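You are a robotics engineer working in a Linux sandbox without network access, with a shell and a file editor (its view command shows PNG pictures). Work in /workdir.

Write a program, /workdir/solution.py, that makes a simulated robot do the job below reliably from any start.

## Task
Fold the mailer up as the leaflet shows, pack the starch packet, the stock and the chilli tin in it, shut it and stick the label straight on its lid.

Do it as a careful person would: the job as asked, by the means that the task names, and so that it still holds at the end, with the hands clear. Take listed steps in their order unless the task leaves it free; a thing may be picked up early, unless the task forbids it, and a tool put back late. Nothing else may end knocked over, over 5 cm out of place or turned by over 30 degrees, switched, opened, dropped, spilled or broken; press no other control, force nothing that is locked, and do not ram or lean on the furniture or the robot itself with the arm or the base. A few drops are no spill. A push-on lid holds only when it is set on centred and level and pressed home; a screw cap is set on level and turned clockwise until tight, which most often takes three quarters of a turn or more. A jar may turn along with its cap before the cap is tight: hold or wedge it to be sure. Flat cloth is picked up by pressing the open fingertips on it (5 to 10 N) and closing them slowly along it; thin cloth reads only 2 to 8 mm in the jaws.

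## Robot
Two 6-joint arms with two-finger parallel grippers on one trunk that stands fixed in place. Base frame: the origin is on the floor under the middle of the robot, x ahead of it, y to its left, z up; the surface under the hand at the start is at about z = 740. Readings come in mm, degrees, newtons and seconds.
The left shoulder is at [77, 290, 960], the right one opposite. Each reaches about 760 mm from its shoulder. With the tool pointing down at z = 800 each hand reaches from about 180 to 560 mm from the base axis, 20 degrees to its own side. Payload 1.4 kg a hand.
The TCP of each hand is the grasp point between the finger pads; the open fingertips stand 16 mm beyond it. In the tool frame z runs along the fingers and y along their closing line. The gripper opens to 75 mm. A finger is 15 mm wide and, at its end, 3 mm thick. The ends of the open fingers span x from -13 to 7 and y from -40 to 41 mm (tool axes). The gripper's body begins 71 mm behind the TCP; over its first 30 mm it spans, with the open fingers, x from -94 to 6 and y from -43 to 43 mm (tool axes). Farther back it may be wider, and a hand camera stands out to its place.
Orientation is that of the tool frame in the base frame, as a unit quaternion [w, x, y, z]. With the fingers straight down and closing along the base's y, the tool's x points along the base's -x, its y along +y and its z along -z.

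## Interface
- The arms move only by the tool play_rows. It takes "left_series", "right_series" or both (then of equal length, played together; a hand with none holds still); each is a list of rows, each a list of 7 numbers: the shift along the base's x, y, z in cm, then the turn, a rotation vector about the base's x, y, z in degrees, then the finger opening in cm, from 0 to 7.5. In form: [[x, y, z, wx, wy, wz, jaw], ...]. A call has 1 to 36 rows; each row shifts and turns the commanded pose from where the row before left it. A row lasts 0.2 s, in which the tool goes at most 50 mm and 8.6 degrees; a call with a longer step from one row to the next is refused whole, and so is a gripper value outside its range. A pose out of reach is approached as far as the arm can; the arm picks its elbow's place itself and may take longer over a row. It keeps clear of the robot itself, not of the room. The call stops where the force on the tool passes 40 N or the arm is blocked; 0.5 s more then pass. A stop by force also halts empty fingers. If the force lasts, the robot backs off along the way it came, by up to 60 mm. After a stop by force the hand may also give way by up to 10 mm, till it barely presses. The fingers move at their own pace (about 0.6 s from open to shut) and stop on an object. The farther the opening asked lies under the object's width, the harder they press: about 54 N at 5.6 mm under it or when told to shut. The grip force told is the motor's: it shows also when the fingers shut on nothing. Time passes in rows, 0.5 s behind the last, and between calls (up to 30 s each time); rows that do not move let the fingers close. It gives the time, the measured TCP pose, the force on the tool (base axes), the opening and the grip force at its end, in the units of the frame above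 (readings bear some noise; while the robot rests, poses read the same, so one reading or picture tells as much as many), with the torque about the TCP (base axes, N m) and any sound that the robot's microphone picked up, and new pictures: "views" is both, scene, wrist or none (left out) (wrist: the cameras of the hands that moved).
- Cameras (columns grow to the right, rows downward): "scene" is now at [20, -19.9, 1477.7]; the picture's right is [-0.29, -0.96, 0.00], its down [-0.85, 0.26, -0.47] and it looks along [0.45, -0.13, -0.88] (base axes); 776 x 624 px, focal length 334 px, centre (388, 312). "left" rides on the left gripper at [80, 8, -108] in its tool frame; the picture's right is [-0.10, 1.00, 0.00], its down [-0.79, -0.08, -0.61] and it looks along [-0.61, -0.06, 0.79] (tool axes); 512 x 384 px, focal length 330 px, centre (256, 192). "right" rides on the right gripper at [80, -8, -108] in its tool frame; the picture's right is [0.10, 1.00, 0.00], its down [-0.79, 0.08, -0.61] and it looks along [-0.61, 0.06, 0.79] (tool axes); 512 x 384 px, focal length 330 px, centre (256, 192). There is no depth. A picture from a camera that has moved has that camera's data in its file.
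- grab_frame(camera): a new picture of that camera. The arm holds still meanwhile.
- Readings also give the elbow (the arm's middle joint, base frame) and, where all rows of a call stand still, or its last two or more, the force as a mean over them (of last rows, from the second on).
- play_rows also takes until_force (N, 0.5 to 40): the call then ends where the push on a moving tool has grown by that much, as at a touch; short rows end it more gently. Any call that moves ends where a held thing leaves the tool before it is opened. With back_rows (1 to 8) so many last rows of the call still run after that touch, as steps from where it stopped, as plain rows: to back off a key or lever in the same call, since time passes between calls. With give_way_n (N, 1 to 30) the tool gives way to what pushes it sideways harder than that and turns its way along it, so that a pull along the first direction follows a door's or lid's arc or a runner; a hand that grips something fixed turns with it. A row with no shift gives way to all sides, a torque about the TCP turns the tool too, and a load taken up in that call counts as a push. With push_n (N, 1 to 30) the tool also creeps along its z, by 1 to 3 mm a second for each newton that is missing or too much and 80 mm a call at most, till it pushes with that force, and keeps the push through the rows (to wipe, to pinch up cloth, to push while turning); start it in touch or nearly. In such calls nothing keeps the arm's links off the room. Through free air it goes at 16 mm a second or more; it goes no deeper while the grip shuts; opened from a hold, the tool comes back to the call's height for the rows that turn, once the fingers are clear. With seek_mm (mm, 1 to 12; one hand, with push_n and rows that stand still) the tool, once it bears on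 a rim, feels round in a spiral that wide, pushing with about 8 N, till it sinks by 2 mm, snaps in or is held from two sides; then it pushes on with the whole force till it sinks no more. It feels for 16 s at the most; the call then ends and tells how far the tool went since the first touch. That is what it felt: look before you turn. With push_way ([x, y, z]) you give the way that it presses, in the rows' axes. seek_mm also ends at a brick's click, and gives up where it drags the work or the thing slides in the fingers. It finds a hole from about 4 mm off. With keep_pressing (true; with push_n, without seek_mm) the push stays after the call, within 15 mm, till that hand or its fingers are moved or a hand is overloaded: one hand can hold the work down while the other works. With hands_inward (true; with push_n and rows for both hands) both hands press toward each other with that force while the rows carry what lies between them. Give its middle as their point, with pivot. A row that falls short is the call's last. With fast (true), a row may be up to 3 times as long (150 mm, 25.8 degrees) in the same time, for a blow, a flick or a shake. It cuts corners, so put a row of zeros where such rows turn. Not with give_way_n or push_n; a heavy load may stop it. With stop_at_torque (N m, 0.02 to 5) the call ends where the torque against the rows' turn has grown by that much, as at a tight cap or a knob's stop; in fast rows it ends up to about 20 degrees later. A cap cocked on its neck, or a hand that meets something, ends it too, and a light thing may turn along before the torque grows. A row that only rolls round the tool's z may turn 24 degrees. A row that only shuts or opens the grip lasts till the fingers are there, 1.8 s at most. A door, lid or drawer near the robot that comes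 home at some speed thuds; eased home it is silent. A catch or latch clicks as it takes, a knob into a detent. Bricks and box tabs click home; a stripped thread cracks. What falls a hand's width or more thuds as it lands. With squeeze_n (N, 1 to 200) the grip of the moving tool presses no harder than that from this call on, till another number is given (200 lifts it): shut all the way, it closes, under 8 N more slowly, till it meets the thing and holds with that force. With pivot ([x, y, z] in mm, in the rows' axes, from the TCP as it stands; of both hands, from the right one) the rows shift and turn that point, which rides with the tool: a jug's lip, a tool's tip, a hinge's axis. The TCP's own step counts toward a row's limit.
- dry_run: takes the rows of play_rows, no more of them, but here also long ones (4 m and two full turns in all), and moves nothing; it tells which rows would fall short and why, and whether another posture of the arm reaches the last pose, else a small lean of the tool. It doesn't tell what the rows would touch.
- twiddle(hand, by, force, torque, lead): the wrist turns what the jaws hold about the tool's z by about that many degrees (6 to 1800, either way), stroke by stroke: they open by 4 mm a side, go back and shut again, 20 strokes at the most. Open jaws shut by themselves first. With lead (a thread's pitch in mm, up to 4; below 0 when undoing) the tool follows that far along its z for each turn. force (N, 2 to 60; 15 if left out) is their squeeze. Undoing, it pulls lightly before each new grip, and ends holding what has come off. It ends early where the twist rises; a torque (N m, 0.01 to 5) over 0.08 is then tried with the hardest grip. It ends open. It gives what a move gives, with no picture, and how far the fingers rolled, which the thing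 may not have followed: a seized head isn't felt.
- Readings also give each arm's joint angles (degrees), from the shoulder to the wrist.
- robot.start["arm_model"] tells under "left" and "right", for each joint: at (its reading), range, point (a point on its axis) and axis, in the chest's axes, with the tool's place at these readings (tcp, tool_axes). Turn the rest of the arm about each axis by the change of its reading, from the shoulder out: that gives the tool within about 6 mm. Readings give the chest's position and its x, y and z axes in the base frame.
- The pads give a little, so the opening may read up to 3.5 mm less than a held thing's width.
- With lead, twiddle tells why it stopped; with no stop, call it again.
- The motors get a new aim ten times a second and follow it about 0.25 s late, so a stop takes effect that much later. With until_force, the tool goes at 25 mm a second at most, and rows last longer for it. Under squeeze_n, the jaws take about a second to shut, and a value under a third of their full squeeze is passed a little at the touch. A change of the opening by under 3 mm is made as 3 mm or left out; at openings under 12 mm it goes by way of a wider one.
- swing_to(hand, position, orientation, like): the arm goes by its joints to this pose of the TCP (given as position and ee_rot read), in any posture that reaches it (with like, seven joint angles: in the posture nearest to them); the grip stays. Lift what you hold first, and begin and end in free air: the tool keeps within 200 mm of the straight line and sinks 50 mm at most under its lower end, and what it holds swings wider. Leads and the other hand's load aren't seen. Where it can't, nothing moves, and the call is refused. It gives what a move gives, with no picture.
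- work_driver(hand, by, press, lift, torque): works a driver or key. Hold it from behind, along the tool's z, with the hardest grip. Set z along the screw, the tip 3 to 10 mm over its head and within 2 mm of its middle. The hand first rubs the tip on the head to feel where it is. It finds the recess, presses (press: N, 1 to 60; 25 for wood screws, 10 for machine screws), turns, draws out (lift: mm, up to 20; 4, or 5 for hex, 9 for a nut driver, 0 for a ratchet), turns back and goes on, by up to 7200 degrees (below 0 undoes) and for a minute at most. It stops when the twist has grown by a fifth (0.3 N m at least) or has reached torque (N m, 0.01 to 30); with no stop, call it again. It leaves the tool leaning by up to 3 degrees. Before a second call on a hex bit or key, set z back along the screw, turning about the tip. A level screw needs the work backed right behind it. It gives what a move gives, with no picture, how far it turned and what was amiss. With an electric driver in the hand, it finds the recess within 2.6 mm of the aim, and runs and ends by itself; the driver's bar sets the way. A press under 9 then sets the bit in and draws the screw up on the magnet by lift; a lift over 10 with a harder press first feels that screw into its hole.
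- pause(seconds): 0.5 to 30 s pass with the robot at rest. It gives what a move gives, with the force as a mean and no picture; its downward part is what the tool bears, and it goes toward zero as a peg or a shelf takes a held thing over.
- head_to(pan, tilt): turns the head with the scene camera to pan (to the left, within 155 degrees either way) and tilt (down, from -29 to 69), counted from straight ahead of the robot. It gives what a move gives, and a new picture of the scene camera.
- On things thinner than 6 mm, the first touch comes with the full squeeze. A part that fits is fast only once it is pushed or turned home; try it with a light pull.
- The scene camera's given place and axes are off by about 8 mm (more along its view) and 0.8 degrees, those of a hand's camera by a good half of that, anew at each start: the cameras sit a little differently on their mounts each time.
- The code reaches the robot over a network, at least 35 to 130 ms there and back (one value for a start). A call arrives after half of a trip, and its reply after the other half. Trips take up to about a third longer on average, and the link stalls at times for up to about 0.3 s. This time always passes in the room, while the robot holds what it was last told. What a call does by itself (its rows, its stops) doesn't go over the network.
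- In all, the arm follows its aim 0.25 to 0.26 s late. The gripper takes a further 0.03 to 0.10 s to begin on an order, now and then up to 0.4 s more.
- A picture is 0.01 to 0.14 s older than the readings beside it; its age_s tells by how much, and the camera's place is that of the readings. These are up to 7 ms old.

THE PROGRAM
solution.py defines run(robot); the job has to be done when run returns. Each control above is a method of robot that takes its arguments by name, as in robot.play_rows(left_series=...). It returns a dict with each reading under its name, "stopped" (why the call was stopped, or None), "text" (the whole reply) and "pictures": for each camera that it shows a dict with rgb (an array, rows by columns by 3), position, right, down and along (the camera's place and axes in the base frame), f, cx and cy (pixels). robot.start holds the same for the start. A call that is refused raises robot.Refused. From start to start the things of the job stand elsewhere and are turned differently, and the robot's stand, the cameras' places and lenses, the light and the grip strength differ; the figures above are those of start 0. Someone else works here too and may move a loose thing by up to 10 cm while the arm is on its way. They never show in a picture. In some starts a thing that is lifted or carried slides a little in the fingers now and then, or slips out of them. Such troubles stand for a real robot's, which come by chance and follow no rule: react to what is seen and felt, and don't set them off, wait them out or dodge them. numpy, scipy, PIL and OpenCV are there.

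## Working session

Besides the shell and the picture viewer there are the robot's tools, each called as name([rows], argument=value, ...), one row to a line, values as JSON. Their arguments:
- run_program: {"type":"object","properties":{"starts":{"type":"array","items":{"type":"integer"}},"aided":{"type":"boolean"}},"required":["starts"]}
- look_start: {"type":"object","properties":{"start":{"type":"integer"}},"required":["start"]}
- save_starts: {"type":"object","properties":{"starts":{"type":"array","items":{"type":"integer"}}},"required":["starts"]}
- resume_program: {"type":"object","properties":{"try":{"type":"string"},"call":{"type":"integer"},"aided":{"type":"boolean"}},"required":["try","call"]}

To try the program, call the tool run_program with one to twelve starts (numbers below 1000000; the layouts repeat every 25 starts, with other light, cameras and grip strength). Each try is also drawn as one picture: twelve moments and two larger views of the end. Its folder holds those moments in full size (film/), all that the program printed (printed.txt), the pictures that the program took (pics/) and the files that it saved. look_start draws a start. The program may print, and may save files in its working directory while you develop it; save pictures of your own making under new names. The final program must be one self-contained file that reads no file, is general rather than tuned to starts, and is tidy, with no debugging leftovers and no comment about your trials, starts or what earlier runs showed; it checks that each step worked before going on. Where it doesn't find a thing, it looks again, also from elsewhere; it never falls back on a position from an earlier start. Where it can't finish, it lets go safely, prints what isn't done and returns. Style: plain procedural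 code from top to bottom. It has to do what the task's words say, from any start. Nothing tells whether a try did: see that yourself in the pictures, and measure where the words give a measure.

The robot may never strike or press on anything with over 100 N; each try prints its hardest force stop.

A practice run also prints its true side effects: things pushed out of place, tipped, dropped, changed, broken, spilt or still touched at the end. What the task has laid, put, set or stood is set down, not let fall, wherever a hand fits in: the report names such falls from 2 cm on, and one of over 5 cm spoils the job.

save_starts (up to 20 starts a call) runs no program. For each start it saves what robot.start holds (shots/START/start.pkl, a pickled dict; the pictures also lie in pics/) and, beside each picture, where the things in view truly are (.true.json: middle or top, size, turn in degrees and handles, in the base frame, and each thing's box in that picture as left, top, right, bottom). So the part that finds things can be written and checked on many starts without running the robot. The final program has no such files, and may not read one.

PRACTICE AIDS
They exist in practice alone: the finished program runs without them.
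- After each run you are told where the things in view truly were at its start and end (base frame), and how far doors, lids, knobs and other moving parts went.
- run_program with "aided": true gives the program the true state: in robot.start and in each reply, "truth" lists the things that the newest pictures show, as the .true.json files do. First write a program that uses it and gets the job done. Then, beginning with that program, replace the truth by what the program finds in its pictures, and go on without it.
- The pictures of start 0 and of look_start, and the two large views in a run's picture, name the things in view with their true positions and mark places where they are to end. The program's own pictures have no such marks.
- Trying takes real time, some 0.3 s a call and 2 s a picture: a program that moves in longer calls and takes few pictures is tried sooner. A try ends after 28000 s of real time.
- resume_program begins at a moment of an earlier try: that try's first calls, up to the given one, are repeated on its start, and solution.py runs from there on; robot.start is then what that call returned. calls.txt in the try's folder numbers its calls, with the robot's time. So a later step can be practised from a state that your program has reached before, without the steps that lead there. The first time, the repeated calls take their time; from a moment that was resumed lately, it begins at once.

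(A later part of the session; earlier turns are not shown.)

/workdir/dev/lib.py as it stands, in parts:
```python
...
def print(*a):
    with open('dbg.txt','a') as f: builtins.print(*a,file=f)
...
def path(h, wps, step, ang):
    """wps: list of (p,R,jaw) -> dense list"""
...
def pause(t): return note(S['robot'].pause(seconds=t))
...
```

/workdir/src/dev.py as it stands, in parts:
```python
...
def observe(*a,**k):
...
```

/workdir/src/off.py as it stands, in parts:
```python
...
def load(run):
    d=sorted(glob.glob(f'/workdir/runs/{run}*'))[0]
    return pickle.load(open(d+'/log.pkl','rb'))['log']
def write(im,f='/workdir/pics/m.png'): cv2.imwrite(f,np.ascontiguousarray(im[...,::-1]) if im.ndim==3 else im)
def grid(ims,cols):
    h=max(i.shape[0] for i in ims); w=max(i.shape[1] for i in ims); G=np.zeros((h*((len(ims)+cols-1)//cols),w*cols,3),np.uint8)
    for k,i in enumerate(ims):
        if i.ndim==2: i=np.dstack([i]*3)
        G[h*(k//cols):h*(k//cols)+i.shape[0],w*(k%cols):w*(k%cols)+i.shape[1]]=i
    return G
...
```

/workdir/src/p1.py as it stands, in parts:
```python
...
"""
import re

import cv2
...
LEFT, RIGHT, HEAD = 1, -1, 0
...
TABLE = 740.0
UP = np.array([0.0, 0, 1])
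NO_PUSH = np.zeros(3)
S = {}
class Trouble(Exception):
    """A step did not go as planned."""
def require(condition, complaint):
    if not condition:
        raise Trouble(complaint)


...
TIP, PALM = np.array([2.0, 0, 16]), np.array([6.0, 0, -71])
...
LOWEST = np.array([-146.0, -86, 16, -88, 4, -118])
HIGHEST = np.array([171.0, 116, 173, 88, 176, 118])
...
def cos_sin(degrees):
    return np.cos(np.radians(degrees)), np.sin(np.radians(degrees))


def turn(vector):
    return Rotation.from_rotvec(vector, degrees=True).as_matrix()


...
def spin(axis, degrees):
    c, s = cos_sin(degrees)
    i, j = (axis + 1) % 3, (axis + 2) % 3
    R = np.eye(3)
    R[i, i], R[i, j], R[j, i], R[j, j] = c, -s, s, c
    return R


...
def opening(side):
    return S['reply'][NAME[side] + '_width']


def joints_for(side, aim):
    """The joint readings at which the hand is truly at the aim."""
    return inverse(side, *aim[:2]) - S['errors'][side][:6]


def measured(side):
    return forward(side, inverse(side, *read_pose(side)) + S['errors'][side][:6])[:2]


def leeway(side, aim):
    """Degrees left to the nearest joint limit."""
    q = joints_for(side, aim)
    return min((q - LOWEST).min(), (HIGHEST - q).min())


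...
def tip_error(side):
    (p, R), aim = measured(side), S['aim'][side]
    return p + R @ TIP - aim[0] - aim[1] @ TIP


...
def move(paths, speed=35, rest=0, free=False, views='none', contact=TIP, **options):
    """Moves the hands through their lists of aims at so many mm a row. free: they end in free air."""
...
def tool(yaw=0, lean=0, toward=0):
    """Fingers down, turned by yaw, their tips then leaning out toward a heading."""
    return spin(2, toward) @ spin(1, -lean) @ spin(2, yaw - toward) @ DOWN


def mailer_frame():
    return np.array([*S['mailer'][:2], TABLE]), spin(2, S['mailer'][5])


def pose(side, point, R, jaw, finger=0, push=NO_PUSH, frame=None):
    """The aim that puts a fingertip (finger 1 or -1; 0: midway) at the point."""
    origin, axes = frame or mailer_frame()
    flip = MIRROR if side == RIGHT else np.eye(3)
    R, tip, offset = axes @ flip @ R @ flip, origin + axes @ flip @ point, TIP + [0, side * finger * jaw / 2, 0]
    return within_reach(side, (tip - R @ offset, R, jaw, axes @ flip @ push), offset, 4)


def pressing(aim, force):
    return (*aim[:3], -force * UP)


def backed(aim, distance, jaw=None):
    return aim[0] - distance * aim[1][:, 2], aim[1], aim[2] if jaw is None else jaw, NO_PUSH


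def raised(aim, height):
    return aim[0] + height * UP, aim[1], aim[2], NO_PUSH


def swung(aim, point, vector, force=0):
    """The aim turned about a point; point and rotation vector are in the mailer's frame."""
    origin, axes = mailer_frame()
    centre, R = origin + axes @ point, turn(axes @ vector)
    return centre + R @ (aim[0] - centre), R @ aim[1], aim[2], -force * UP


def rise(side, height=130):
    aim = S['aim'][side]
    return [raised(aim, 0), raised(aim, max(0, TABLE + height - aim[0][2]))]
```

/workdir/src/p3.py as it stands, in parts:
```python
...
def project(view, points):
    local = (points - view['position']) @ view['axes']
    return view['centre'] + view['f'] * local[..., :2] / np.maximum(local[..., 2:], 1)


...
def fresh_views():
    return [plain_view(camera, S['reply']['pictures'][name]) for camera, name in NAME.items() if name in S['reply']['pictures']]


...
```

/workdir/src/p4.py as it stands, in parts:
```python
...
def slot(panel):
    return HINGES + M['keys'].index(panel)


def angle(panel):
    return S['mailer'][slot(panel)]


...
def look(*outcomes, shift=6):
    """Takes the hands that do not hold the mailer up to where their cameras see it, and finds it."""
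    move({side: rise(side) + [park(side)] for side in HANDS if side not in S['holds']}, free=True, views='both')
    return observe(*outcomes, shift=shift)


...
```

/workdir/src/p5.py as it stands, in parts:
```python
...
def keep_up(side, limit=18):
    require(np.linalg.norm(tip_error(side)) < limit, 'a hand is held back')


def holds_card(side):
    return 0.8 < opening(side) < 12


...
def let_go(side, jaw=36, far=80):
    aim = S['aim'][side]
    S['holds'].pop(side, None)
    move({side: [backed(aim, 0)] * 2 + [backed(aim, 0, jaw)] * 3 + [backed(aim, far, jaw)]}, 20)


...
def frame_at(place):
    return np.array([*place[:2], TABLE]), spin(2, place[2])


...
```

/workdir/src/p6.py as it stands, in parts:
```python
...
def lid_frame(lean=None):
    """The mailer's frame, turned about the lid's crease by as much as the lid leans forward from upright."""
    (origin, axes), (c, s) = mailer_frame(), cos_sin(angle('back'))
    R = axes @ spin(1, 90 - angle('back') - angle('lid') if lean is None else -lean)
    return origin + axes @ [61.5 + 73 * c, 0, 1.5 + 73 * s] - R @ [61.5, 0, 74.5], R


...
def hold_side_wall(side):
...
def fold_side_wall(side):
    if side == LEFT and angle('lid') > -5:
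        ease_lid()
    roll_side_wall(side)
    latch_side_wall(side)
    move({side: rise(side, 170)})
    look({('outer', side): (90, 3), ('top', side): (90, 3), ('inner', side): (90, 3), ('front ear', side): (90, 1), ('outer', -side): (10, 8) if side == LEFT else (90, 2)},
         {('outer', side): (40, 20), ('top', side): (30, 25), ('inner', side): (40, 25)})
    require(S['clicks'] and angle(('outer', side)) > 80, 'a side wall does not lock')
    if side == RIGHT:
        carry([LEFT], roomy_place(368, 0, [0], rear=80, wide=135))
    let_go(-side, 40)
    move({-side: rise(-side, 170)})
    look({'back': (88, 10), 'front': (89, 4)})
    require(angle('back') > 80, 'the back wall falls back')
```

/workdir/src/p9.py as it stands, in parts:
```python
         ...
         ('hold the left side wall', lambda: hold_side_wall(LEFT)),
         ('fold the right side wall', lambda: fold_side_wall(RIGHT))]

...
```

View /workdir/pics/m.png

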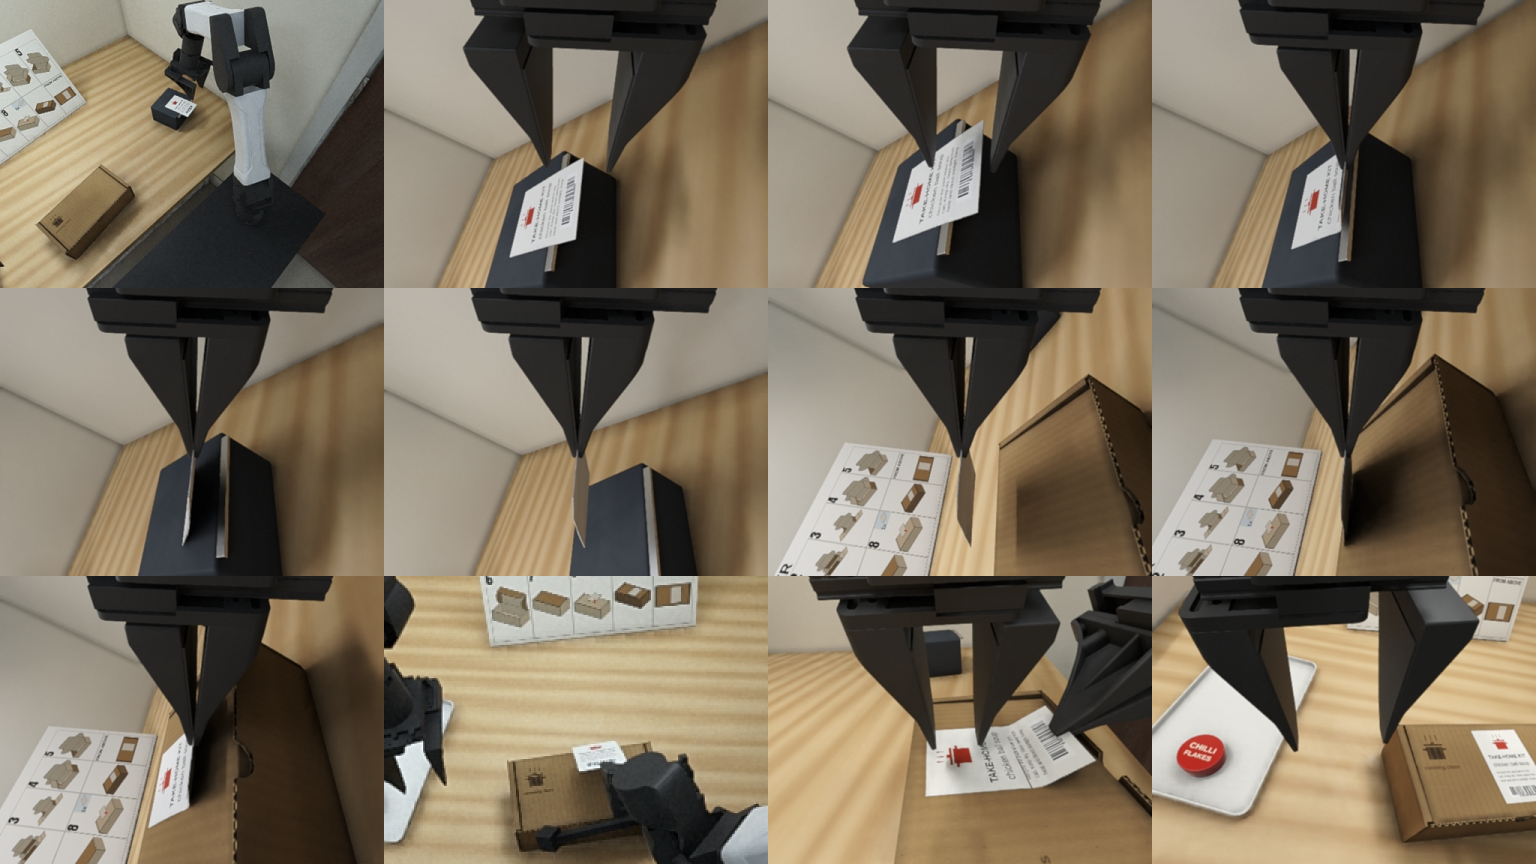

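```bash
cd /workdir && cat > /tmp/reach.py <<'E'
import sys,json; sys.path.insert(0,'/workdir/src')
from off import *
S['errors']=np.zeros((3,12))
def W(tip,R): return np.array(tip,float)-R@TIP,R,0,NO_PUSH
def room(side,aim):
    q=joints_for(side,aim); return min((q-LOWEST-[0,0,8,0,0,0]).min(),(HIGHEST-q).min())
for s in range(25):
    f=glob.glob(f'/workdir/shots/{s}/pics/*scene.true.json')[0]; T=json.load(open(f)); T=T if isinstance(T,list) else T.get('things',T)
    d={t['name']:t for t in T}; out=f'{s:2d} '
    for n in ('starch packet','stock'):
        t=d[n]; out+=f"| {t['centre'][0]:.0f},{t['centre'][1]:.0f} "
        for sg in (90,-90):
            r=next((k for k in range(0,40,2) if room(LEFT,W([*t['centre'][:2],747],spin(2,t['yaw']+90)@spin(1,-k)@spin(2,sg)@tool(0,26)))>3),None); out+=f'{r} '
    t=d['label']; A=spin(2,t['yaw']+90); out+=f"| label {t['centre'][0]:.0f},{t['centre'][1]:.0f},{t['yaw']+90:.0f} "
    for y in (-90,90): out+=str([int(room(RIGHT,W(np.array(t['centre'])+A@[-37,0,3],A@tool(y,l,0)))) for l in (40,50,60,70)])
    print(out)
E
python3 /tmp/reach.py
```

```text
 0 | 336,230 None 0 | 425,241 None 0 | label 290,-497,2 [33, 30, 26, 16][-32, -37, -42, -46]
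 1 | 416,452 0 0 | 504,468 0 0 | label 372,-374,15 [23, 18, 13, 11][-4, -4, -7, -27]
 2 | 488,336 0 0 | 575,320 0 2 | label 483,-454,15 [54, 45, 37, 29][-9, -7, -3, 3]
 3 | 449,480 0 None | 538,472 0 None | label 405,-308,4 [13, 4, -1, -28][9, 0, -6, -46]
 4 | 442,284 0 0 | 526,256 0 0 | label 427,-525,16 [49, 39, 29, 19][-28, -28, -26, -20]
 5 | 394,234 None 0 | 478,262 None 0 | label 375,-459,-18 [16, 7, 2, -17][10, 1, -5, -43]
 6 | 478,420 0 None | 566,402 0 None | label 415,-334,7 [19, 11, 5, -8][10, 1, -4, -40]
 7 | 406,382 0 0 | 495,393 0 0 | label 415,-372,14 [29, 22, 17, 14][2, 2, 0, -18]
 8 | 358,434 0 None | 446,428 0 None | label 303,-432,24 [37, 36, 26, 17][-55, -57, -44, -28]
 9 | 410,423 0 None | 493,391 0 None | label 417,-340,12 [23, 16, 10, 4][11, 2, -3, -33]
10 | 488,351 0 0 | 575,333 0 2 | label 410,-459,18 [49, 39, 29, 20][-23, -24, -22, -16]
11 | 366,317 0 0 | 455,314 0 0 | label 364,-520,1 [41, 36, 32, 23][-15, -15, -12, -5]
12 | 370,480 0 0 | 455,507 0 0 | label 334,-302,3 [0, -9, -27, -83][-3, -13, -145, -147]
13 | 507,504 0 None | 596,498 4 None | label 488,-295,-13 [18, 17, 11, -7][35, 27, 21, 7]
14 | 448,485 0 None | 537,473 0 None | label 460,-298,36 [46, 40, 34, 25][-12, -11, -7, 0]
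15 | 442,412 0 0 | 527,440 0 0 | label 435,-371,-5 [20, 12, 6, -13][16, 7, 1, -24]
16 | 443,329 0 0 | 532,322 0 0 | label 351,-449,-26 [7, -1, -7, -48][6, -2, -8, -53]
17 | 403,409 0 None | 491,401 0 0 | label 376,-357,17 [23, 17, 12, 10][-2, -2, -7, -32]
18 | 446,361 0 0 | 535,369 0 0 | label 349,-400,2 [15, 9, 4, 1][1, -7, -14, -72]
19 | 446,482 0 0 | 533,501 0 0 | label 409,-362,-11 [12, 3, -2, -34][13, 4, -1, -31]
20 | 381,365 0 None | 467,344 0 0 | label 332,-421,14 [28, 24, 22, 17][-24, -28, -31, -32]
21 | 390,477 0 None | 478,465 0 None | label 344,-311,17 [10, 4, 0, -2][-2, -12, -124, -153]
22 | 425,324 0 0 | 514,332 0 0 | label 342,-419,4 [20, 14, 10, 7][-2, -4, -10, -43]
23 | 423,454 0 None | 512,449 0 0 | label 359,-351,13 [16, 10, 5, 3][1, -7, -14, -69]
24 | 444,391 0 0 | 532,385 0 0 | label 352,-352,30 [29, 27, 25, 16][-28, -33, -38, -41]
```

```bash
cd /workdir && cat > src/p7.py <<'E'


# ---------------------------------------------------------------- goods

def block(length, width, height):
    return np.array([[u * length / 2, v * width / 2, z] for u in (-1, 1) for v in (-1, 1) for z in (0, height)])


# the colour channel that leads and by how much (as a logarithm), the corners in each way of lying, the place across the mailer
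GOODS = {'starch packet': (2, 0.33, [block(100, 52, 20), block(100, 20, 52)], 45),
         'stock': (1, 0.2, [block(85, 50, 20), block(85, 20, 50)], -45),
         'chilli tin': (0, 0.8, [np.array([[27 * c, 27 * s, z] for c, s in zip(*cos_sin(np.arange(0, 360, 15))) for z in (0, 20)])], 0)}


def coloured(rgb, channel, lead):
    logs = cv2.log(cv2.GaussianBlur(rgb, (3, 3), 0).astype(np.float32) + 8)
    return (logs[..., channel] - np.delete(logs, channel, 2).max(2) > lead).astype(np.uint8)


def patches(mask):
    """The outlines of the largest patches in a mask."""
    outlines = cv2.findContours(cv2.morphologyEx(mask, cv2.MORPH_CLOSE, np.ones((3, 3), np.uint8)), cv2.RETR_EXTERNAL, cv2.CHAIN_APPROX_SIMPLE)[0]
    return [outline[:, 0] for outline in sorted(outlines, key=cv2.contourArea)[-4:] if cv2.contourArea(outline) > 60]


def flattened(view, picture, frame, length, width):
    """What a picture shows on a rectangle of a plane, in 1 mm cells; rows run along the frame's x."""
    cells = np.moveaxis(np.mgrid[:length, :width, :1][..., 0], 0, -1) - [(length - 1) / 2, (width - 1) / 2, 0]
    return cv2.remap(picture, project(view, frame[0] + cells @ frame[1].T).astype(np.float32), None, cv2.INTER_LINEAR)


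def on_level(view, pixel, z):
    ray = view['axes'] @ np.append((pixel - view['centre']) / view['f'], 1)
    return view['position'] + ray * (z - view['position'][2]) / min(ray[2], -0.01)


def fit_outline(view, pixels, corners, frame, spread):
    """Moves a convex thing until its outline is that of the pixels. Returns the misfit in pixels, and its frame."""
    ways = np.array(cos_sin(np.arange(0, 360, 15)))
    reach = (pixels @ ways).max(0) + 0.5

    def moved(x):
        return frame[0] + frame[1] @ (x * spread)[:3], frame[1] @ turn((x * spread)[3:])

    def misses(x):
        origin, axes = moved(x)
        return np.append((project(view, origin + corners @ axes.T) @ ways).max(0) - reach, 2 * x)

    fit = least_squares(misses, np.zeros(6), loss='soft_l1', max_nfev=25)
    return np.abs(fit.fun[:-6]).mean(), moved(fit.x)


def find_goods(name):
    """Frame and corners of a thing that lies on the tray or the table, or None."""
    channel, lead, shapes, _ = GOODS[name]
    found = []
    for view in fresh_views():
        for pixels in patches(coloured(view['rgb'], channel, lead)):
            origin = on_level(view, (pixels.min(0) + pixels.max(0)) / 2, TABLE + 14) - 10 * UP
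            if 180 < origin[0] < 720 and -350 < origin[1] < 680:
                for corners, yaw in itertools.product(shapes, (0, 45, 90, 135)):
                    misfit, frame = fit_outline(view, pixels, corners, (origin, spin(2, yaw)), [60, 60, 1.5, 0.3, 0.3, 90])
                    found.append((misfit * np.linalg.norm(origin - view['position']) / view['f'] + (corners is not shapes[0]), frame, corners))
    misfit, *thing = min(found, key=lambda entry: entry[0], default=[np.inf])
    return thing if misfit < 4 else None


def is_packed(name):
    """Whether the newest pictures show the thing's colour inside the mailer."""
    origin, axes = mailer_frame()
    return any(flattened(view, coloured(view['rgb'], *GOODS[name][:2]), (origin + 23 * UP, axes), 116, 204).sum() > 350 for view in fresh_views())


def seek(side, find):
    """Looks for a thing with the hand out of the head's way, and then from other places."""
    for x, y, yaw in ((230, 500, 0), (330, 380, 60), (450, 480, -70), (300, 300, 0)):
        move({side: rise(side, 200) + [pose(side, [x, y, 240], tool(yaw), 72, frame=frame_at([0, 0, 0]))]}, free=True, views='both')
        thing = find()
        if thing:
            return thing
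    raise Trouble('the thing is not to be seen')


def easiest(side, tip, turns, jaw):
    """Of these tool axes, the aim that keeps the arm farthest from its limits and the camera from the robot's stand."""
    def ease(aim):
        return min(min(leeway(side, stage), (stage[0] + stage[1] @ [80, 0, -108])[0] - 205) for stage in (aim, backed(aim, 75)))

    return max(((tip - R @ TIP, R, jaw, NO_PUSH) for R in turns), key=ease)


def close_in(side, find, grip_of, lookout):
    """Finds a thing and looks again from near its grip, until it lies where it was last seen."""
    thing = seek(side, find)
    for _ in range(5):
        planned = grip_of(thing)
        move({side: rise(side, 110) + [raised(lookout(planned), 40), lookout(planned)]}, free=True, views='wrist')
        thing = find() or seek(side, find)
        if np.linalg.norm(grip_of(thing)[0] - planned[0]) < 20 and np.linalg.norm(lookout(planned)[0] - S['aim'][side][0]) < 20:
            return thing, grip_of(thing)
    raise Trouble('the thing does not keep its place')


def goods_grip(thing):
    (origin, axes), corners = thing
    heading = np.degrees(np.arctan2(axes[1, 0], axes[0, 0]))
    headings = (heading, heading + 180) if len(corners) == 8 else range(-90, 91, 30)
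    return easiest(LEFT, np.array([*origin[:2], TABLE + 8]), [spin(2, heading) @ tool(0, 26) for heading in headings], 72)


def pack(name):
    """The left hand sets a thing down in the mailer; a packet is then slid toward its wall, to leave room for the tin."""
    channel, lead, _, v = GOODS[name]

    def aim(u, v, z, jaw=0):
        return pose(LEFT, [u, v, z], tool(0, 26), jaw)

    def check_grip():
        require(abs(opening(LEFT) - width) < 7, f'the {name} is not in the fingers')

    if is_packed(name):
        return
    move({LEFT: rise(LEFT) + [aim(-35, 290, 150, 72)]})
    (_, corners), grip = close_in(LEFT, lambda: find_goods(name), goods_grip, lambda grip: backed(grip, 75))
    width = np.ptp(corners[:, 1])
    move({LEFT: [backed(grip, 40), backed(grip, 20)]}, 15)
    move({LEFT: [grip]}, 7, rest=1)
    keep_up(LEFT, 10)
    move({LEFT: [backed(grip, 0, 0)] * 6}, squeeze_n=25)
    check_grip()
    move({LEFT: [raised(S['aim'][LEFT], 30)]}, 10)
    check_grip()
    move({LEFT: [raised(S['aim'][LEFT], 20), aim(-35, 290, 75), aim(-35, 240, 103), aim(-30, v, 103)]}, 25, free=True, views='both')
    check_grip()
    observe()
    view, (p, R) = fresh_views()[1], measured(LEFT)
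    expected = p + R @ TIP - 4 * UP, mailer_frame()[1]
    fits = [fit_outline(view, pixels, corners, expected, [15, 2, 8, 3, 15, 3]) for pixels in patches(coloured(view['rgb'], channel, lead))]
    misfit, (centre, _) = min(fits, key=lambda fit: fit[0], default=(np.inf, expected))
    ahead, _, above = expected[1].T @ (centre - expected[0]) * (misfit < 8)
    u, z = np.clip(-ahead, -14, 10), np.clip(6 - above, 4, 16)
    move({LEFT: [aim(u, v, 103), aim(u, v, z + 24)]}, 14)
    move({LEFT: [aim(u, v, z), pressing(aim(u, v, z), 2)]}, 5, rest=1)
    require(tip_error(LEFT)[2] < 30, f'the {name} does not go down into the mailer')
    lies_flat = tip_error(LEFT)[2] < 8
    move({LEFT: [aim(u, v, z, width + 8)] * 4 + [aim(u, v, 65, width + 8)]}, 14)
    if v and lies_flat:
        move({LEFT: [aim(0, 0, 65, 4), aim(0, 0, 12, 4)]}, 16)
        move({LEFT: [aim(0, np.sign(v) * 40, 12, 4)] * 2 + [aim(0, np.sign(v) * 25, 14, 4)]}, 7)
    move({LEFT: rise(LEFT, 115) + [aim(-40, v / 2, 135, 60), aim(-40, 215, 160, 60)]}, 25)
    look()
    require(is_packed(name), f'the {name} is not in the mailer')
E
cat > src/p8.py <<'E'


# ---------------------------------------------------------------- lid

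def wing_aim(side, a, jaw, force=0, gap=3, r=42):
    """Jaws from the side; the front finger is outside a wing at angle a, the other one behind the lid."""
    c, s = cos_sin(a)
    return pose(side, [61.5 - r * s + gap * c, 102 + r * c + gap * s, 138], tool(90, 60, -90), jaw, 1, [-force * c, -force * s, 0], lid_frame())


def squeeze_wing(side):
    """Sweeps a wing in and squeezes it flat against the lid, so that it springs back to a little past square."""
    now = min(angle(('wing', side)), 95)
    start = wing_aim(side, now, 60, 0, 24)
    move({side: rise(side, 170) + [pose(side, [-20, 300, 170], tool(30, 30, -90), 60), backed(start, 120), backed(start, 65)]}, free=True)
    move({side: [start]}, 14)
    stages = [(20, 60, 1), (45, 60, 1.5), (70, 60, 2), (90, 60, 2.5), (110, 56, 3), (130, 46, 3)]
    move({side: [wing_aim(side, now, 60, 0, 10)] + [wing_aim(side, *stage) for stage in stages if stage[0] > now]}, 7)
    keep_up(side)
    shut = pose(side, [58.5, 64, 138], tool(90, 60, -90), 0, frame=lid_frame())
    move({side: [wing_aim(side, 150, 34, 2), wing_aim(side, 165, 22, 1)] + [shut] * 5}, 7, squeeze_n=200)
    require(3.5 < opening(side) < 12, 'the fingers missed a wing')
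    S['mailer'][slot(('wing', side))] = 172


def hold_lid():
    """The left hand takes the lid by its folded wing, while the right one holds the mailer."""
    if LEFT in S['holds']:
        return
    if RIGHT not in S['holds']:
        hold_side_wall(RIGHT)
    squeeze_wing(LEFT)
    let_go(RIGHT, 40, 70)
    S['holds'] = {LEFT: S['aim'][LEFT]}
    move({RIGHT: rise(RIGHT)})
    look({'lid': (angle('lid'), 4)})


def fold_right_wing():
    def aim(u, v, z, jaw):
        return pose(RIGHT, [u, v, z], tool(90, 60, -90), jaw, -1, frame=lid_frame())

    hold_lid()
    squeeze_wing(RIGHT)
    S['reply'] = S['robot'].pause(seconds=8)
    move({RIGHT: [aim(65, 64, 138, jaw) for jaw in (14, 28, 42, 56, 70, 70)] + [aim(70, 110, 163, 72), aim(70, 210, 188, 72)]}, 14)
    move({RIGHT: [pose(RIGHT, [-20, 280, 190], tool(30, 30, -90), 60)]})
    look({('wing', RIGHT): (95, 8)}, {('wing', RIGHT): (40, 25)})
    require(angle(('wing', RIGHT)) > 82, 'the right wing does not stay in')


def bend_tuck():
    """Pinches the tuck flap and rolls it forward, which breaks its stiff crease."""
    def aim(a, jaw=0):
        c, s = cos_sin(a)
        return pose(RIGHT, [61.5 - 28 * s, 55, 194.5 + 28 * c], spin(1, -a) @ tool(-90, 45, -90), jaw, frame=lid_frame())

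    hold_lid()
    now = angle('tuck')
    move({RIGHT: [pose(RIGHT, [20, 260, 220], tool(20, 45, -90), 50), pose(RIGHT, [50, 220, 260], tool(-45, 45, -90), 50), backed(aim(now, 50), 100)]}, free=True)
    move({RIGHT: [aim(now, 50)] + [aim(now)] * 4}, 14, squeeze_n=200)
    require(holds_card(RIGHT), 'the fingers missed the tuck flap')
    move({RIGHT: [aim(a) for a in np.linspace(now, 86, 7)]}, 8)
    move({RIGHT: [aim(a) for a in (75, 60, 48)]}, 12)
    let_go(RIGHT, 44, 80)
    move({RIGHT: [backed(S['aim'][RIGHT], 30)]}, free=True, views='both')
    observe({'tuck': (42, 10)}, {'tuck': (5, 10)})
    require(angle('tuck') > 28, 'the tuck flap does not bend')


def tuck_aim(gape, a, r, forward, jaw, push=NO_PUSH):
    """The lower finger on the tuck flap, which is bent by a; the lid stands open by gape."""
    (lid_c, lid_s), (c, s) = cos_sin(gape), cos_sin(a + 90 - gape)
    point = [61.5 - 120 * lid_c - r * s + 2 * c, 40, 74.5 + 120 * lid_s + r * c + 2 * s]
    return pose(RIGHT, point, spin(1, -forward) @ tool(-90, 30, -90), jaw, -1, push)


def corner_aim(gape, a, r, forward, down):
    """Jaws round the lid's front edge: one finger holds the tuck flap in, the other lies on the lid."""
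    c, s = cos_sin(forward + 90 + gape - a)
    return tuck_aim(gape, a, r, forward, r * s + r * c * np.tan(np.radians(90 - gape - forward)) + 3, -down * UP)


def lid_aim(gape, forward, jaw, force=0, gap=1.5):
    """The upper finger on the lid, near its front edge."""
    c, s = cos_sin(gape)
    return pose(RIGHT, [61.5 - 92 * c + gap * s, 40, 74.5 + 92 * s + gap * c], spin(1, -forward) @ tool(-90, 30, -90), jaw, 1, [-force * s, 0, -force * c])


def shut_lid():
    """The left hand leans the lid forward, the right one bends the tuck flap under it and takes both down into the mailer."""
    def pusher(a, back=0):
        c, s = cos_sin(a + 45)
        aim = tuck_aim(45, a, 44, np.interp(a, [50, 130], [10, 30]), np.interp(a, [90, 110, 130], [70, 60, 44]), np.interp(a, [45, 90], [0, 5]) * np.array([-c, 0, -s]))
        return (aim[0] + back * mailer_frame()[1] @ [c, 0, s], *aim[1:])

    hold_lid()
    held, now = S['aim'][LEFT], min(angle('tuck'), 70)
    move({LEFT: [swung(held, [61.5, 0, 74.5], [0, -a, 0], 6) for a in np.linspace(0, 135 - angle('back') - angle('lid'), 6)],
          RIGHT: [pose(RIGHT, [0, 200, 280], tool(-80, 35, -90), 70)]}, 9, views='both')
    observe({'lid': (45, 5)}, shift=10)
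    move({RIGHT: [raised(backed(pusher(now, 65), 0), 0), backed(pusher(now, 35), 0)]}, free=True)
    move({RIGHT: [pusher(a) for a in np.arange(now, 116, 8)]}, 7, views='both')
    observe({'lid': (45, 5), 'tuck': (100, 12)}, shift=12)
    move({RIGHT: [corner_aim(45, 120, 42, 25, 1), corner_aim(45, 128, 42, 22, 2)]}, 5, rest=2, views='both')
    observe({'lid': (45, 5), 'tuck': (120, 10)}, shift=8)
    require(angle('tuck') > 108, 'the tuck flap does not come under the lid')
    held = S['aim'][LEFT]
    S['holds'].clear()
    move({LEFT: [backed(held, far, jaw) for far, jaw in ((0, 10), (5, 24), (20, 36), (45, 44), (100, 44))]}, 10, views='both')
    observe({'lid': (45, 5), 'tuck': (120, 8), ('wing', LEFT): (104, 8)}, shift=8)
    move({RIGHT: [corner_aim(*stage) for stage in ((38, 128, 40, 27, 2), (30, 125, 38, 33, 2.5), (24, 120, 36, 36, 3), (20, 115, 33, 38, 3))]}, 5)
    move({RIGHT: [lid_aim(20, 25, 50, 2), lid_aim(19, 10, 64, 2), lid_aim(18, 0, 72, 2)]}, 6, views='both')
    observe({'lid': (70, 6), 'tuck': (102, 4), ('wing', LEFT): (95, 6)}, {'lid': (62, 10), 'tuck': (65, 12), ('wing', LEFT): (95, 6)}, shift=8)
    require(angle('tuck') > 90, 'the tuck flap misses the mailer')
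    move({RIGHT: [lid_aim(8, -5, 72, 3), lid_aim(0, -8, 72, 5)] + [lid_aim(0, -8, 72, 12)] * 3 + [lid_aim(0, -8, 72)]}, 4)
    move({RIGHT: [lid_aim(0, -8, 72, 0, 60)]}, 15)
    look({'lid': (90, 3), 'tuck': (90, 2), ('wing', LEFT): (90, 2), ('wing', RIGHT): (90, 2)}, {'lid': (65, 15), 'tuck': (90, 20)})
    require(angle('lid') > 84, 'the lid does not stay shut')
E
python3 - <<'E'
def sub(f,a,b):
    s=open(f).read(); assert s.count(a)==1,(f,a,s.count(a)); open(f,'w').write(s.replace(a,b))
sub('src/p1.py',"import re\n","import itertools\nimport re\n")
sub('src/p6.py',"rear=80, wide=135","rear=80, wide=185")
sub('src/p9.py',"lambda: fold_side_wall(RIGHT))]","""lambda: fold_side_wall(RIGHT)),
         ('pack the starch packet', lambda: pack('starch packet')),
         ('pack the stock', lambda: pack('stock')),
         ('pack the chilli tin', lambda: pack('chilli tin')),
         ('fold the wings', fold_right_wing),
         ('bend the tuck flap', bend_tuck),
         ('shut the lid', shut_lid)]""")
E
cat > /tmp/g.py <<'E'
import sys,json; sys.path.insert(0,'/workdir/src')
from off import *
S['errors']=np.zeros((3,12))
for run in sorted(glob.glob('/workdir/runs/067_*')):
    D=pickle.load(open(run+'/log.pkl','rb')); S.update(D['S'])
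    for l in [l for l in D['log'] if 'scene' in l['r'].get('pictures',{})][:3]:
        S['reply']=l['r']; T={t['name']:t for t in l['r']['truth']}; out=f"{run[-8:]} #{l['n']} "
        for n in GOODS:
            t0=time.time(); th=find_goods(n)
            out+=f"| {n[:4]} "+('-' if not th else f"{(th[0][0][:2]-T[n]['centre'][:2]).round() if n in T else 'FALSE?'} {(np.degrees(np.arctan2(th[0][1][1,0],th[0][1][0,0]))-T[n]['yaw']+90)%180-90 if n in T else 0:.0f} w{np.ptp(th[1][:,1]):.0f}")+('' if n in T else ' (hidden)')+f' {time.time()-t0:.1f}s'
        print(out)
E
python3 /tmp/g.py
```

```text
7_start0 #2 | star - 0.1s| stoc - 0.1s| chil [1. 2.] -69 w54 0.1s
7_start0 #9 | star [10. 12.] -6 w52 0.3s| stoc - 0.1s| chil [1. 2.] 66 w54 0.1s
7_start0 #14 | star - 0.1s| stoc - 0.1s| chil [1. 2.] 19 w54 0.1s
_start12 #2 | star - 0.1s| stoc - 0.1s| chil - 0.1s
_start12 #9 | star - 0.1s| stoc - 0.1s| chil - 0.1s
_start12 #16 | star - 0.1s| stoc - 0.1s| chil - 0.1s
_start14 #2 | star - 0.0s| stoc - 0.1s| chil [ 4. -3.] -12 w54 0.0s
_start14 #9 | star [22. 14.] -1 w52 0.1s| stoc - (hidden) 0.0s| chil - 0.1s
_start14 #16 | star - 0.1s| stoc - 0.1s| chil - (hidden) 0.0s
_start17 #2 | star - 0.1s| stoc - 0.1s| chil - 0.0s
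_start17 #9 | star - 0.1s| stoc - 0.3s| chil - 0.1s
_start17 #16 | star - 0.1s| stoc - 0.1s| chil - 0.1s
_start21 #2 | star - 0.0s| stoc - 0.1s| chil - 0.1s
_start21 #9 | star [10. 23.] -1 w52 0.1s| stoc - 0.1s| chil - 0.1s
_start21 #16 | star - 0.0s| stoc - 0.1s| chil - 0.1s
7_start3 #2 | star - 0.1s| stoc - 0.1s| chil - 0.1s
7_start3 #9 | star [17.  8.] -1 w52 0.2s| stoc - 0.1s| chil - 0.1s
7_start3 #16 | star - 0.0s| stoc - 0.0s| chil - (hidden) 0.0s
7_start5 #2 | star - 0.1s| stoc - 0.1s| chil - 0.1s
7_start5 #9 | star - 0.2s| stoc [-8. 63.] -5 w50 0.2s| chil - 0.1s
7_start5 #11 | star - 0.2s| stoc [-12.  71.] -4 w50 0.2s| chil - 0.1s
7_start9 #2 | star - 0.0s| stoc - 0.1s| chil - 0.1s
7_start9 #9 | star - 0.2s| stoc [10. 10.] 1 w50 0.2s| chil - 0.1s
7_start9 #16 | star - 0.1s| stoc - 0.1s| chil - (hidden) 0.1s
```

```bash
cd /workdir && cat > /tmp/g2.py <<'E'
import sys,json; sys.path.insert(0,'/workdir/src')
from off import *
ims=[]
for run in sorted(glob.glob('/workdir/runs/067_*')):
    D=pickle.load(open(run+'/log.pkl','rb')); S.update(D['S'])
    l=[l for l in D['log'] if 'scene' in l['r'].get('pictures',{})][0]; S['reply']=l['r']; v=fresh_views()[0]; T={t['name']:t for t in l['r']['truth']}
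    c=project(v,np.array(T['starch packet']['centre'],float)).astype(int); im=v['rgb'][c[1]-60:c[1]+60,c[0]-60:c[0]+60]
    m=np.dstack([coloured(im,k,t)*255 for k,t in((0,.8),(1,.2),(2,.33))])
    ims+=[cv2.resize(i,None,fx=2.5,fy=2.5,interpolation=cv2.INTER_NEAREST) for i in (im,m)]
write(grid(ims,4))
E
python3 /tmp/g2.py
```

```text
(no output)
```

View /workdir/pics/m.png

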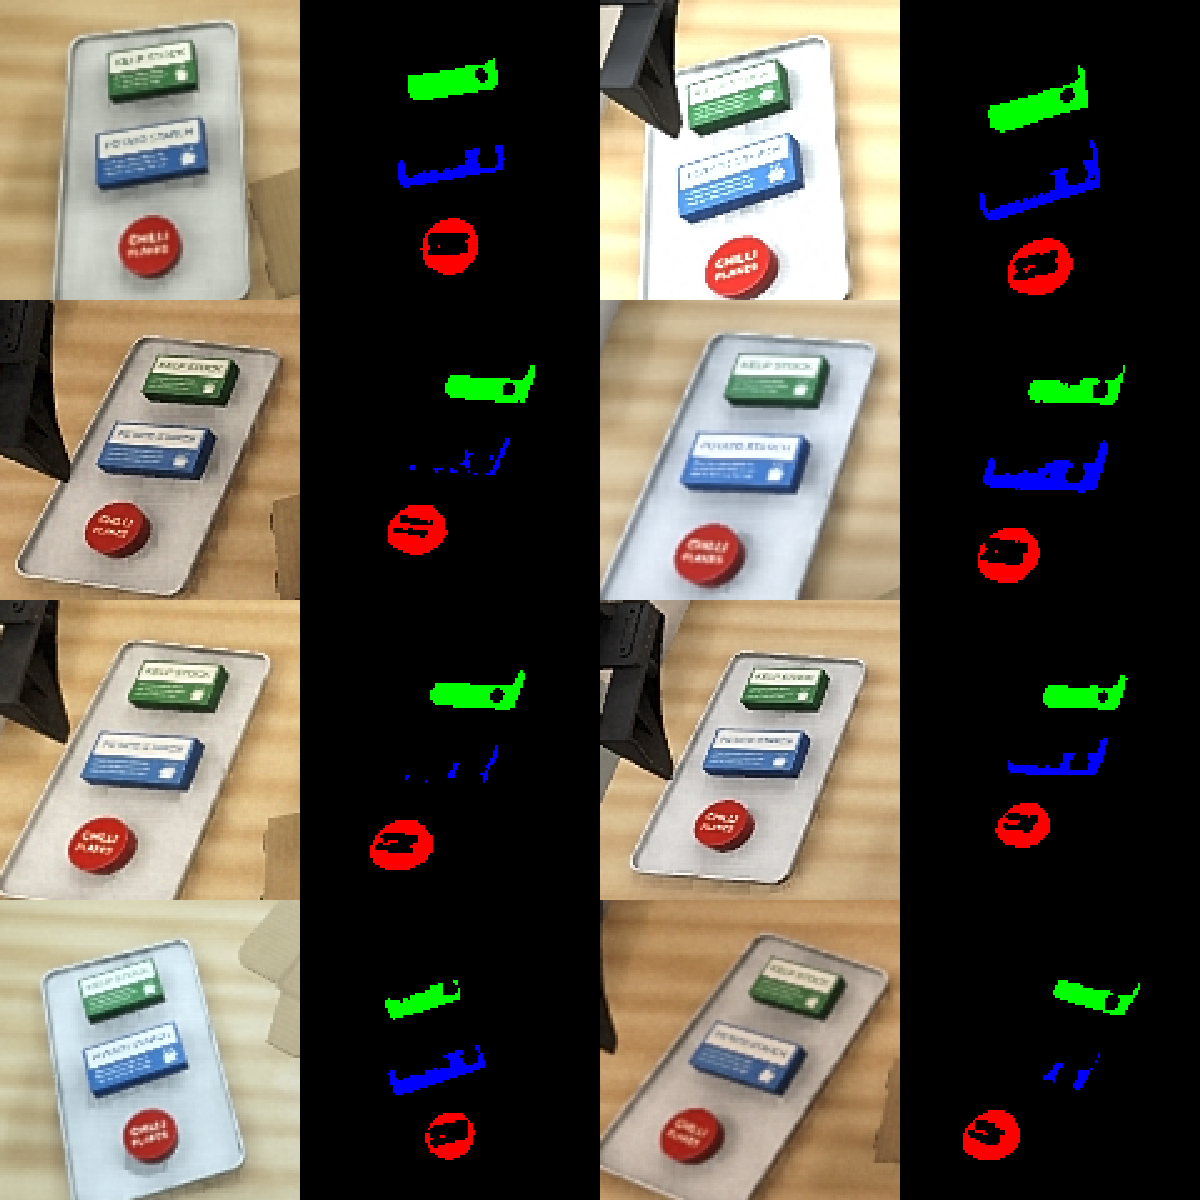

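```bash
cd /workdir && python3 - <<'E'
def sub(f,a,b,n=1):
    s=open(f).read(); assert s.count(a)==n,(f,a,s.count(a)); open(f,'w').write(s.replace(a,b))
f='src/p7.py'
s=open(f).read()
i=s.index("# the colour channel that leads"); j=s.index("def patches")
s=s[:i]+'''# weights for the logarithms of red, green and blue, whose sum passes 1 on the thing; its corners in each way of lying; its place (v)
RED = (1.25, -1.6, 0.35)
GOODS = {'starch packet': ((-1.6, -0.6, 2.2), [block(100, 52, 20), block(100, 20, 52)], 45),
         'stock': ((-2.8, 4.6, -1.8), [block(85, 50, 20), block(85, 20, 50)], -45),
         'chilli tin': (RED, [np.array([[27 * c, 27 * s, z] for c, s in zip(*cos_sin(np.arange(0, 360, 15))) for z in (0, 20)])], 0)}


def coloured(rgb, weights):
    return (cv2.log(cv2.GaussianBlur(rgb, (3, 3), 0).astype(np.float32) + 8) @ np.float32(weights) > 1).astype(np.uint8)


'''+s[j:]
open(f,'w').write(s)
sub(f,"channel, lead, shapes, _ = GOODS[name]","colour, shapes, _ = GOODS[name]")
sub(f,"channel, lead, _, v = GOODS[name]","colour, _, v = GOODS[name]")
sub(f,"coloured(view['rgb'], channel, lead)","coloured(view['rgb'], colour)",2)
sub(f,"*GOODS[name][:2]","GOODS[name][0]")
sub(f,"""                    found.append((misfit * np.linalg.norm(origin - view['position']) / view['f'] + (corners is not shapes[0]), frame, corners))
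""","""                    found.append((misfit / (5 if view['camera'] else 3.5) + 0.3 * (corners is not shapes[0]), frame, corners))
""")
sub(f,"return thing if misfit < 4 else None","return thing if misfit < 1 else None")
sub(f,"""    \"\"\"The outlines of the largest patches in a mask.\"\"\"
""","")
sub(f,"for outline in sorted(outlines, key=cv2.contourArea)[-4:] if","for outline in outlines if")
E
sed -i 's/m=np.dstack.*/m=np.dstack([coloured(im,g[0])*255 for g in list(GOODS.values())[::-1]])/' /tmp/g2.py
python3 /tmp/g.py; python3 /tmp/g2.py
```

```text
7_start0 #2 | star - 0.1s| stoc - 0.1s| chil [1. 2.] -24 w54 0.1s
7_start0 #9 | star [ 9. 10.] -4 w52 0.2s| stoc - 0.2s| chil [1. 2.] -24 w54 0.1s
7_start0 #14 | star - 0.1s| stoc - 0.1s| chil [1. 2.] 34 w54 0.1s
_start12 #2 | star [-25.   3.] -2 w52 0.1s| stoc [-26.   7.] -1 w50 0.1s| chil [-23.   5.] 66 w54 0.0s
_start12 #9 | star - 0.1s| stoc - 0.1s| chil - 0.0s
_start12 #16 | star [-25.   3.] -2 w52 0.1s| stoc [-26.   7.] -1 w50 0.1s| chil [-23.   5.] 7 w54 0.1s
_start14 #2 | star [ 2. -4.] -6 w52 0.1s| stoc [ 2. -5.] -5 w50 0.1s| chil [ 4. -3.] 48 w54 0.0s
_start14 #9 | star [17.  8.] -2 w52 0.1s| stoc - (hidden) 0.0s| chil - 0.0s
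_start14 #16 | star - 0.1s| stoc - 0.1s| chil - (hidden) 0.0s
_start17 #2 | star [-10.   3.] 2 w52 0.1s| stoc [-11.   5.] -8 w50 0.1s| chil [-8.  5.] -2 w54 0.1s
_start17 #9 | star - 0.1s| stoc [-7.  9.] -3 w50 0.3s| chil - 0.1s
_start17 #16 | star - 0.1s| stoc - 0.1s| chil - 0.0s
_start21 #2 | star [-10.   6.] -6 w52 0.1s| stoc [-8.  7.] -4 w50 0.1s| chil [-7.  7.] -58 w54 0.1s
_start21 #9 | star [ 6. 18.] 1 w52 0.1s| stoc - 0.1s| chil [-9.  9.] 62 w54 0.1s
_start21 #16 | star - 0.0s| stoc [-8.  7.] -3 w50 0.1s| chil [-5.  3.] -73 w54 0.0s
7_start3 #2 | star [-1. -6.] 1 w52 0.1s| stoc [-3. -8.] -7 w50 0.1s| chil [-0. -3.] -47 w54 0.0s
7_start3 #9 | star [16.  7.] -1 w52 0.1s| stoc - 0.1s| chil [ 0. -3.] -47 w54 0.1s
7_start3 #16 | star - 0.0s| stoc - 0.0s| chil - (hidden) 0.0s
7_start5 #2 | star - 0.1s| stoc [-17.  15.] -19 w50 0.1s| chil [-6. 14.] 56 w54 0.0s
7_start5 #9 | star [-6. 54.] -8 w52 0.1s| stoc [-8. 53.] -5 w50 0.1s| chil [-6. 14.] 71 w54 0.0s
7_start5 #11 | star [-21. 106.] -4 w52 0.1s| stoc [-12.  63.] -4 w50 0.1s| chil [-6. 14.] 71 w54 0.0s
7_start9 #2 | star - 0.0s| stoc [-7.  4.] -6 w50 0.1s| chil [-6.  2.] -61 w54 0.0s
7_start9 #9 | star - 0.1s| stoc [2. 6.] 0 w50 0.1s| chil [-5.  2.] 14 w54 0.0s
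7_start9 #16 | star - 0.0s| stoc [-5.  6.] 0 w50 0.1s| chil - (hidden) 0.0s
```

View /workdir/pics/m.png

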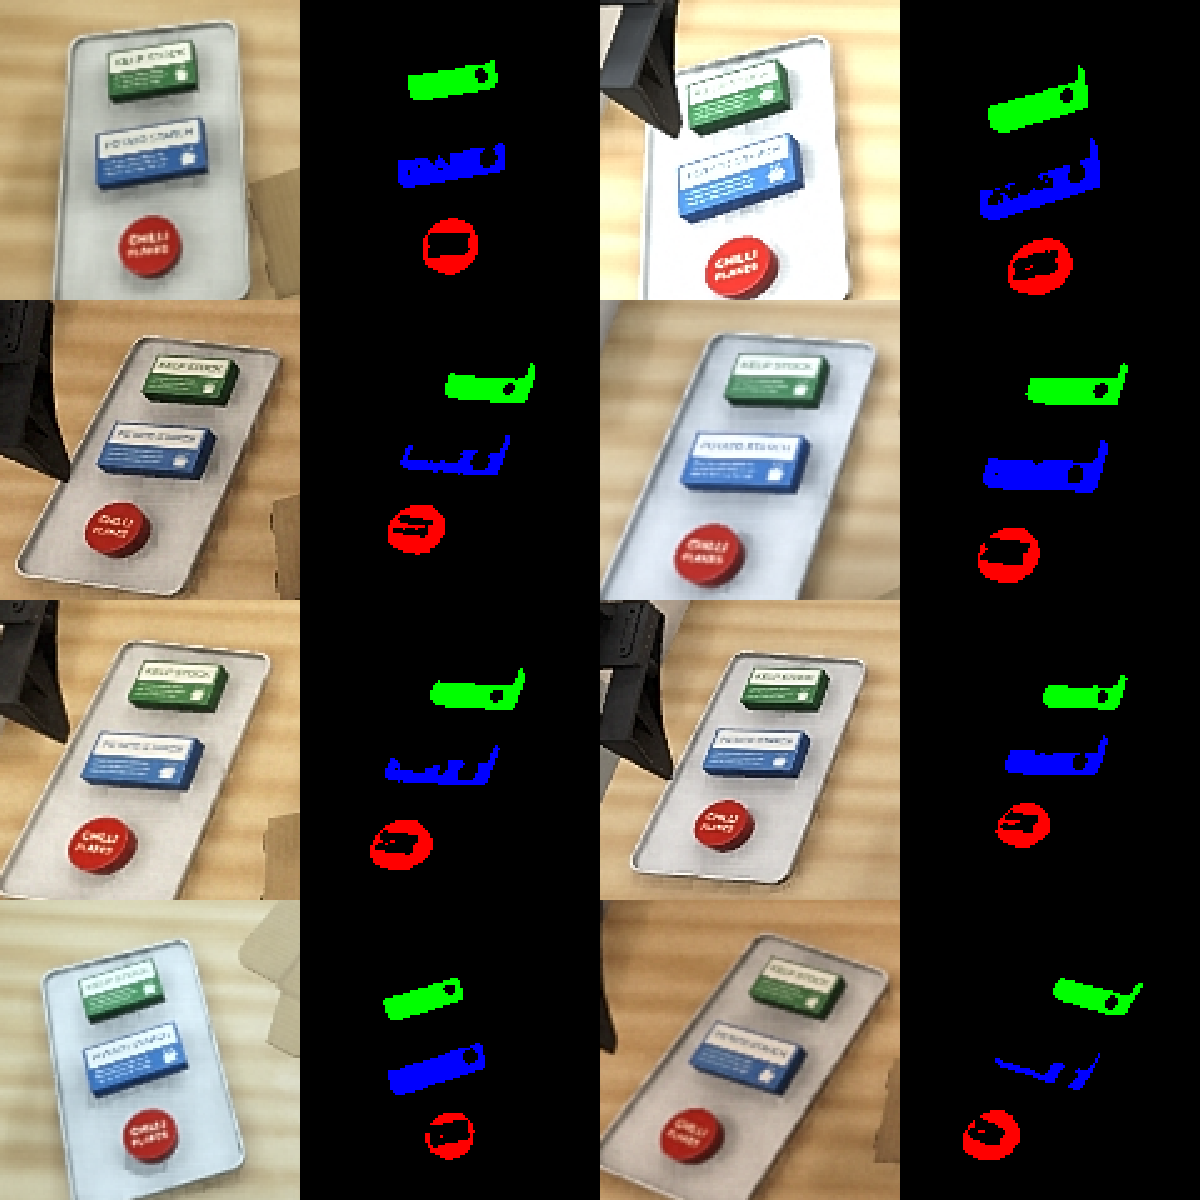

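```bash
cd /workdir && python3 - <<'E'
import pickle,glob
for run in sorted(glob.glob('/workdir/runs/067_*')): print({k:round(float(v),2) for k,v in pickle.load(open(run+'/log.pkl','rb'))['S']['warm'].items()},end=' ')
def sub(f,a,b,n=1):
    s=open(f).read(); assert s.count(a)==n,(f,a,s.count(a)); open(f,'w').write(s.replace(a,b))
f='src/p7.py'
sub(f,'''def coloured(rgb, weights):
    return (cv2.log(cv2.GaussianBlur(rgb, (3, 3), 0).astype(np.float32) + 8) @ np.float32(weights) > 1).astype(np.uint8)
''','''def coloured(view, weights):
    cast = (S['warm'][view['camera']] - (0.7 if view['camera'] else 0.5)) * (weights[0] - weights[2]) / 2
    return (cv2.log(cv2.GaussianBlur(view['rgb'], (3, 3), 0).astype(np.float32) + 8) @ np.float32(weights) > 1 + cast).astype(np.uint8)
''')
sub(f,"coloured(view['rgb'], ","coloured(view, ",3)
sub(f,"misfit / (5 if view['camera'] else 3.5)","misfit / 5.5")
E
python3 /tmp/g.py | grep '#2'
```

```text
{0: 0.48, 1: 0.46, -1: 0.56} {0: 0.35, 1: 0.35, -1: 0.31} {0: 0.62, 1: 0.6, -1: 0.58} {0: 0.3, 1: 0.26, -1: 0.34} {0: 0.53, 1: 0.49, -1: 0.52} {0: 0.44, 1: 0.5, -1: 0.51} {0: 0.22, 1: 0.32, -1: 0.35} {0: 0.65, 1: 0.56, -1: 0.52} 7_start0 #2 | star [-5.  1.] -11 w52 0.1s| stoc [-8.  1.] -28 w50 0.1s| chil [1. 2.] 66 w54 0.1s
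_start12 #2 | star [-25.   3.] -2 w52 0.1s| stoc [-26.   7.] -1 w50 0.1s| chil [-23.   5.] 66 w54 0.0s
_start14 #2 | star [ 3. -5.] -5 w52 0.1s| stoc [ 2. -5.] -5 w50 0.1s| chil [ 5. -2.] 17 w54 0.0s
_start17 #2 | star [-11.   4.] -5 w52 0.1s| stoc [-10.   5.] -9 w50 0.1s| chil [-8.  4.] 58 w54 0.0s
_start21 #2 | star [-9.  6.] -5 w52 0.0s| stoc [-8.  7.] -4 w50 0.1s| chil [-7.  7.] -58 w54 0.0s
7_start3 #2 | star [-1. -6.] -6 w52 0.0s| stoc [-3. -7.] -8 w50 0.1s| chil [-0. -3.] 42 w54 0.0s
7_start5 #2 | star [-26.  13.] -38 w52 0.1s| stoc [-17.  14.] -19 w50 0.0s| chil [-7. 13.] -48 w54 0.0s
7_start9 #2 | star [-6.  3.] -4 w52 0.1s| stoc [-6.  4.] 1 w50 0.1s| chil [-6.  2.] -31 w54 0.0s
```

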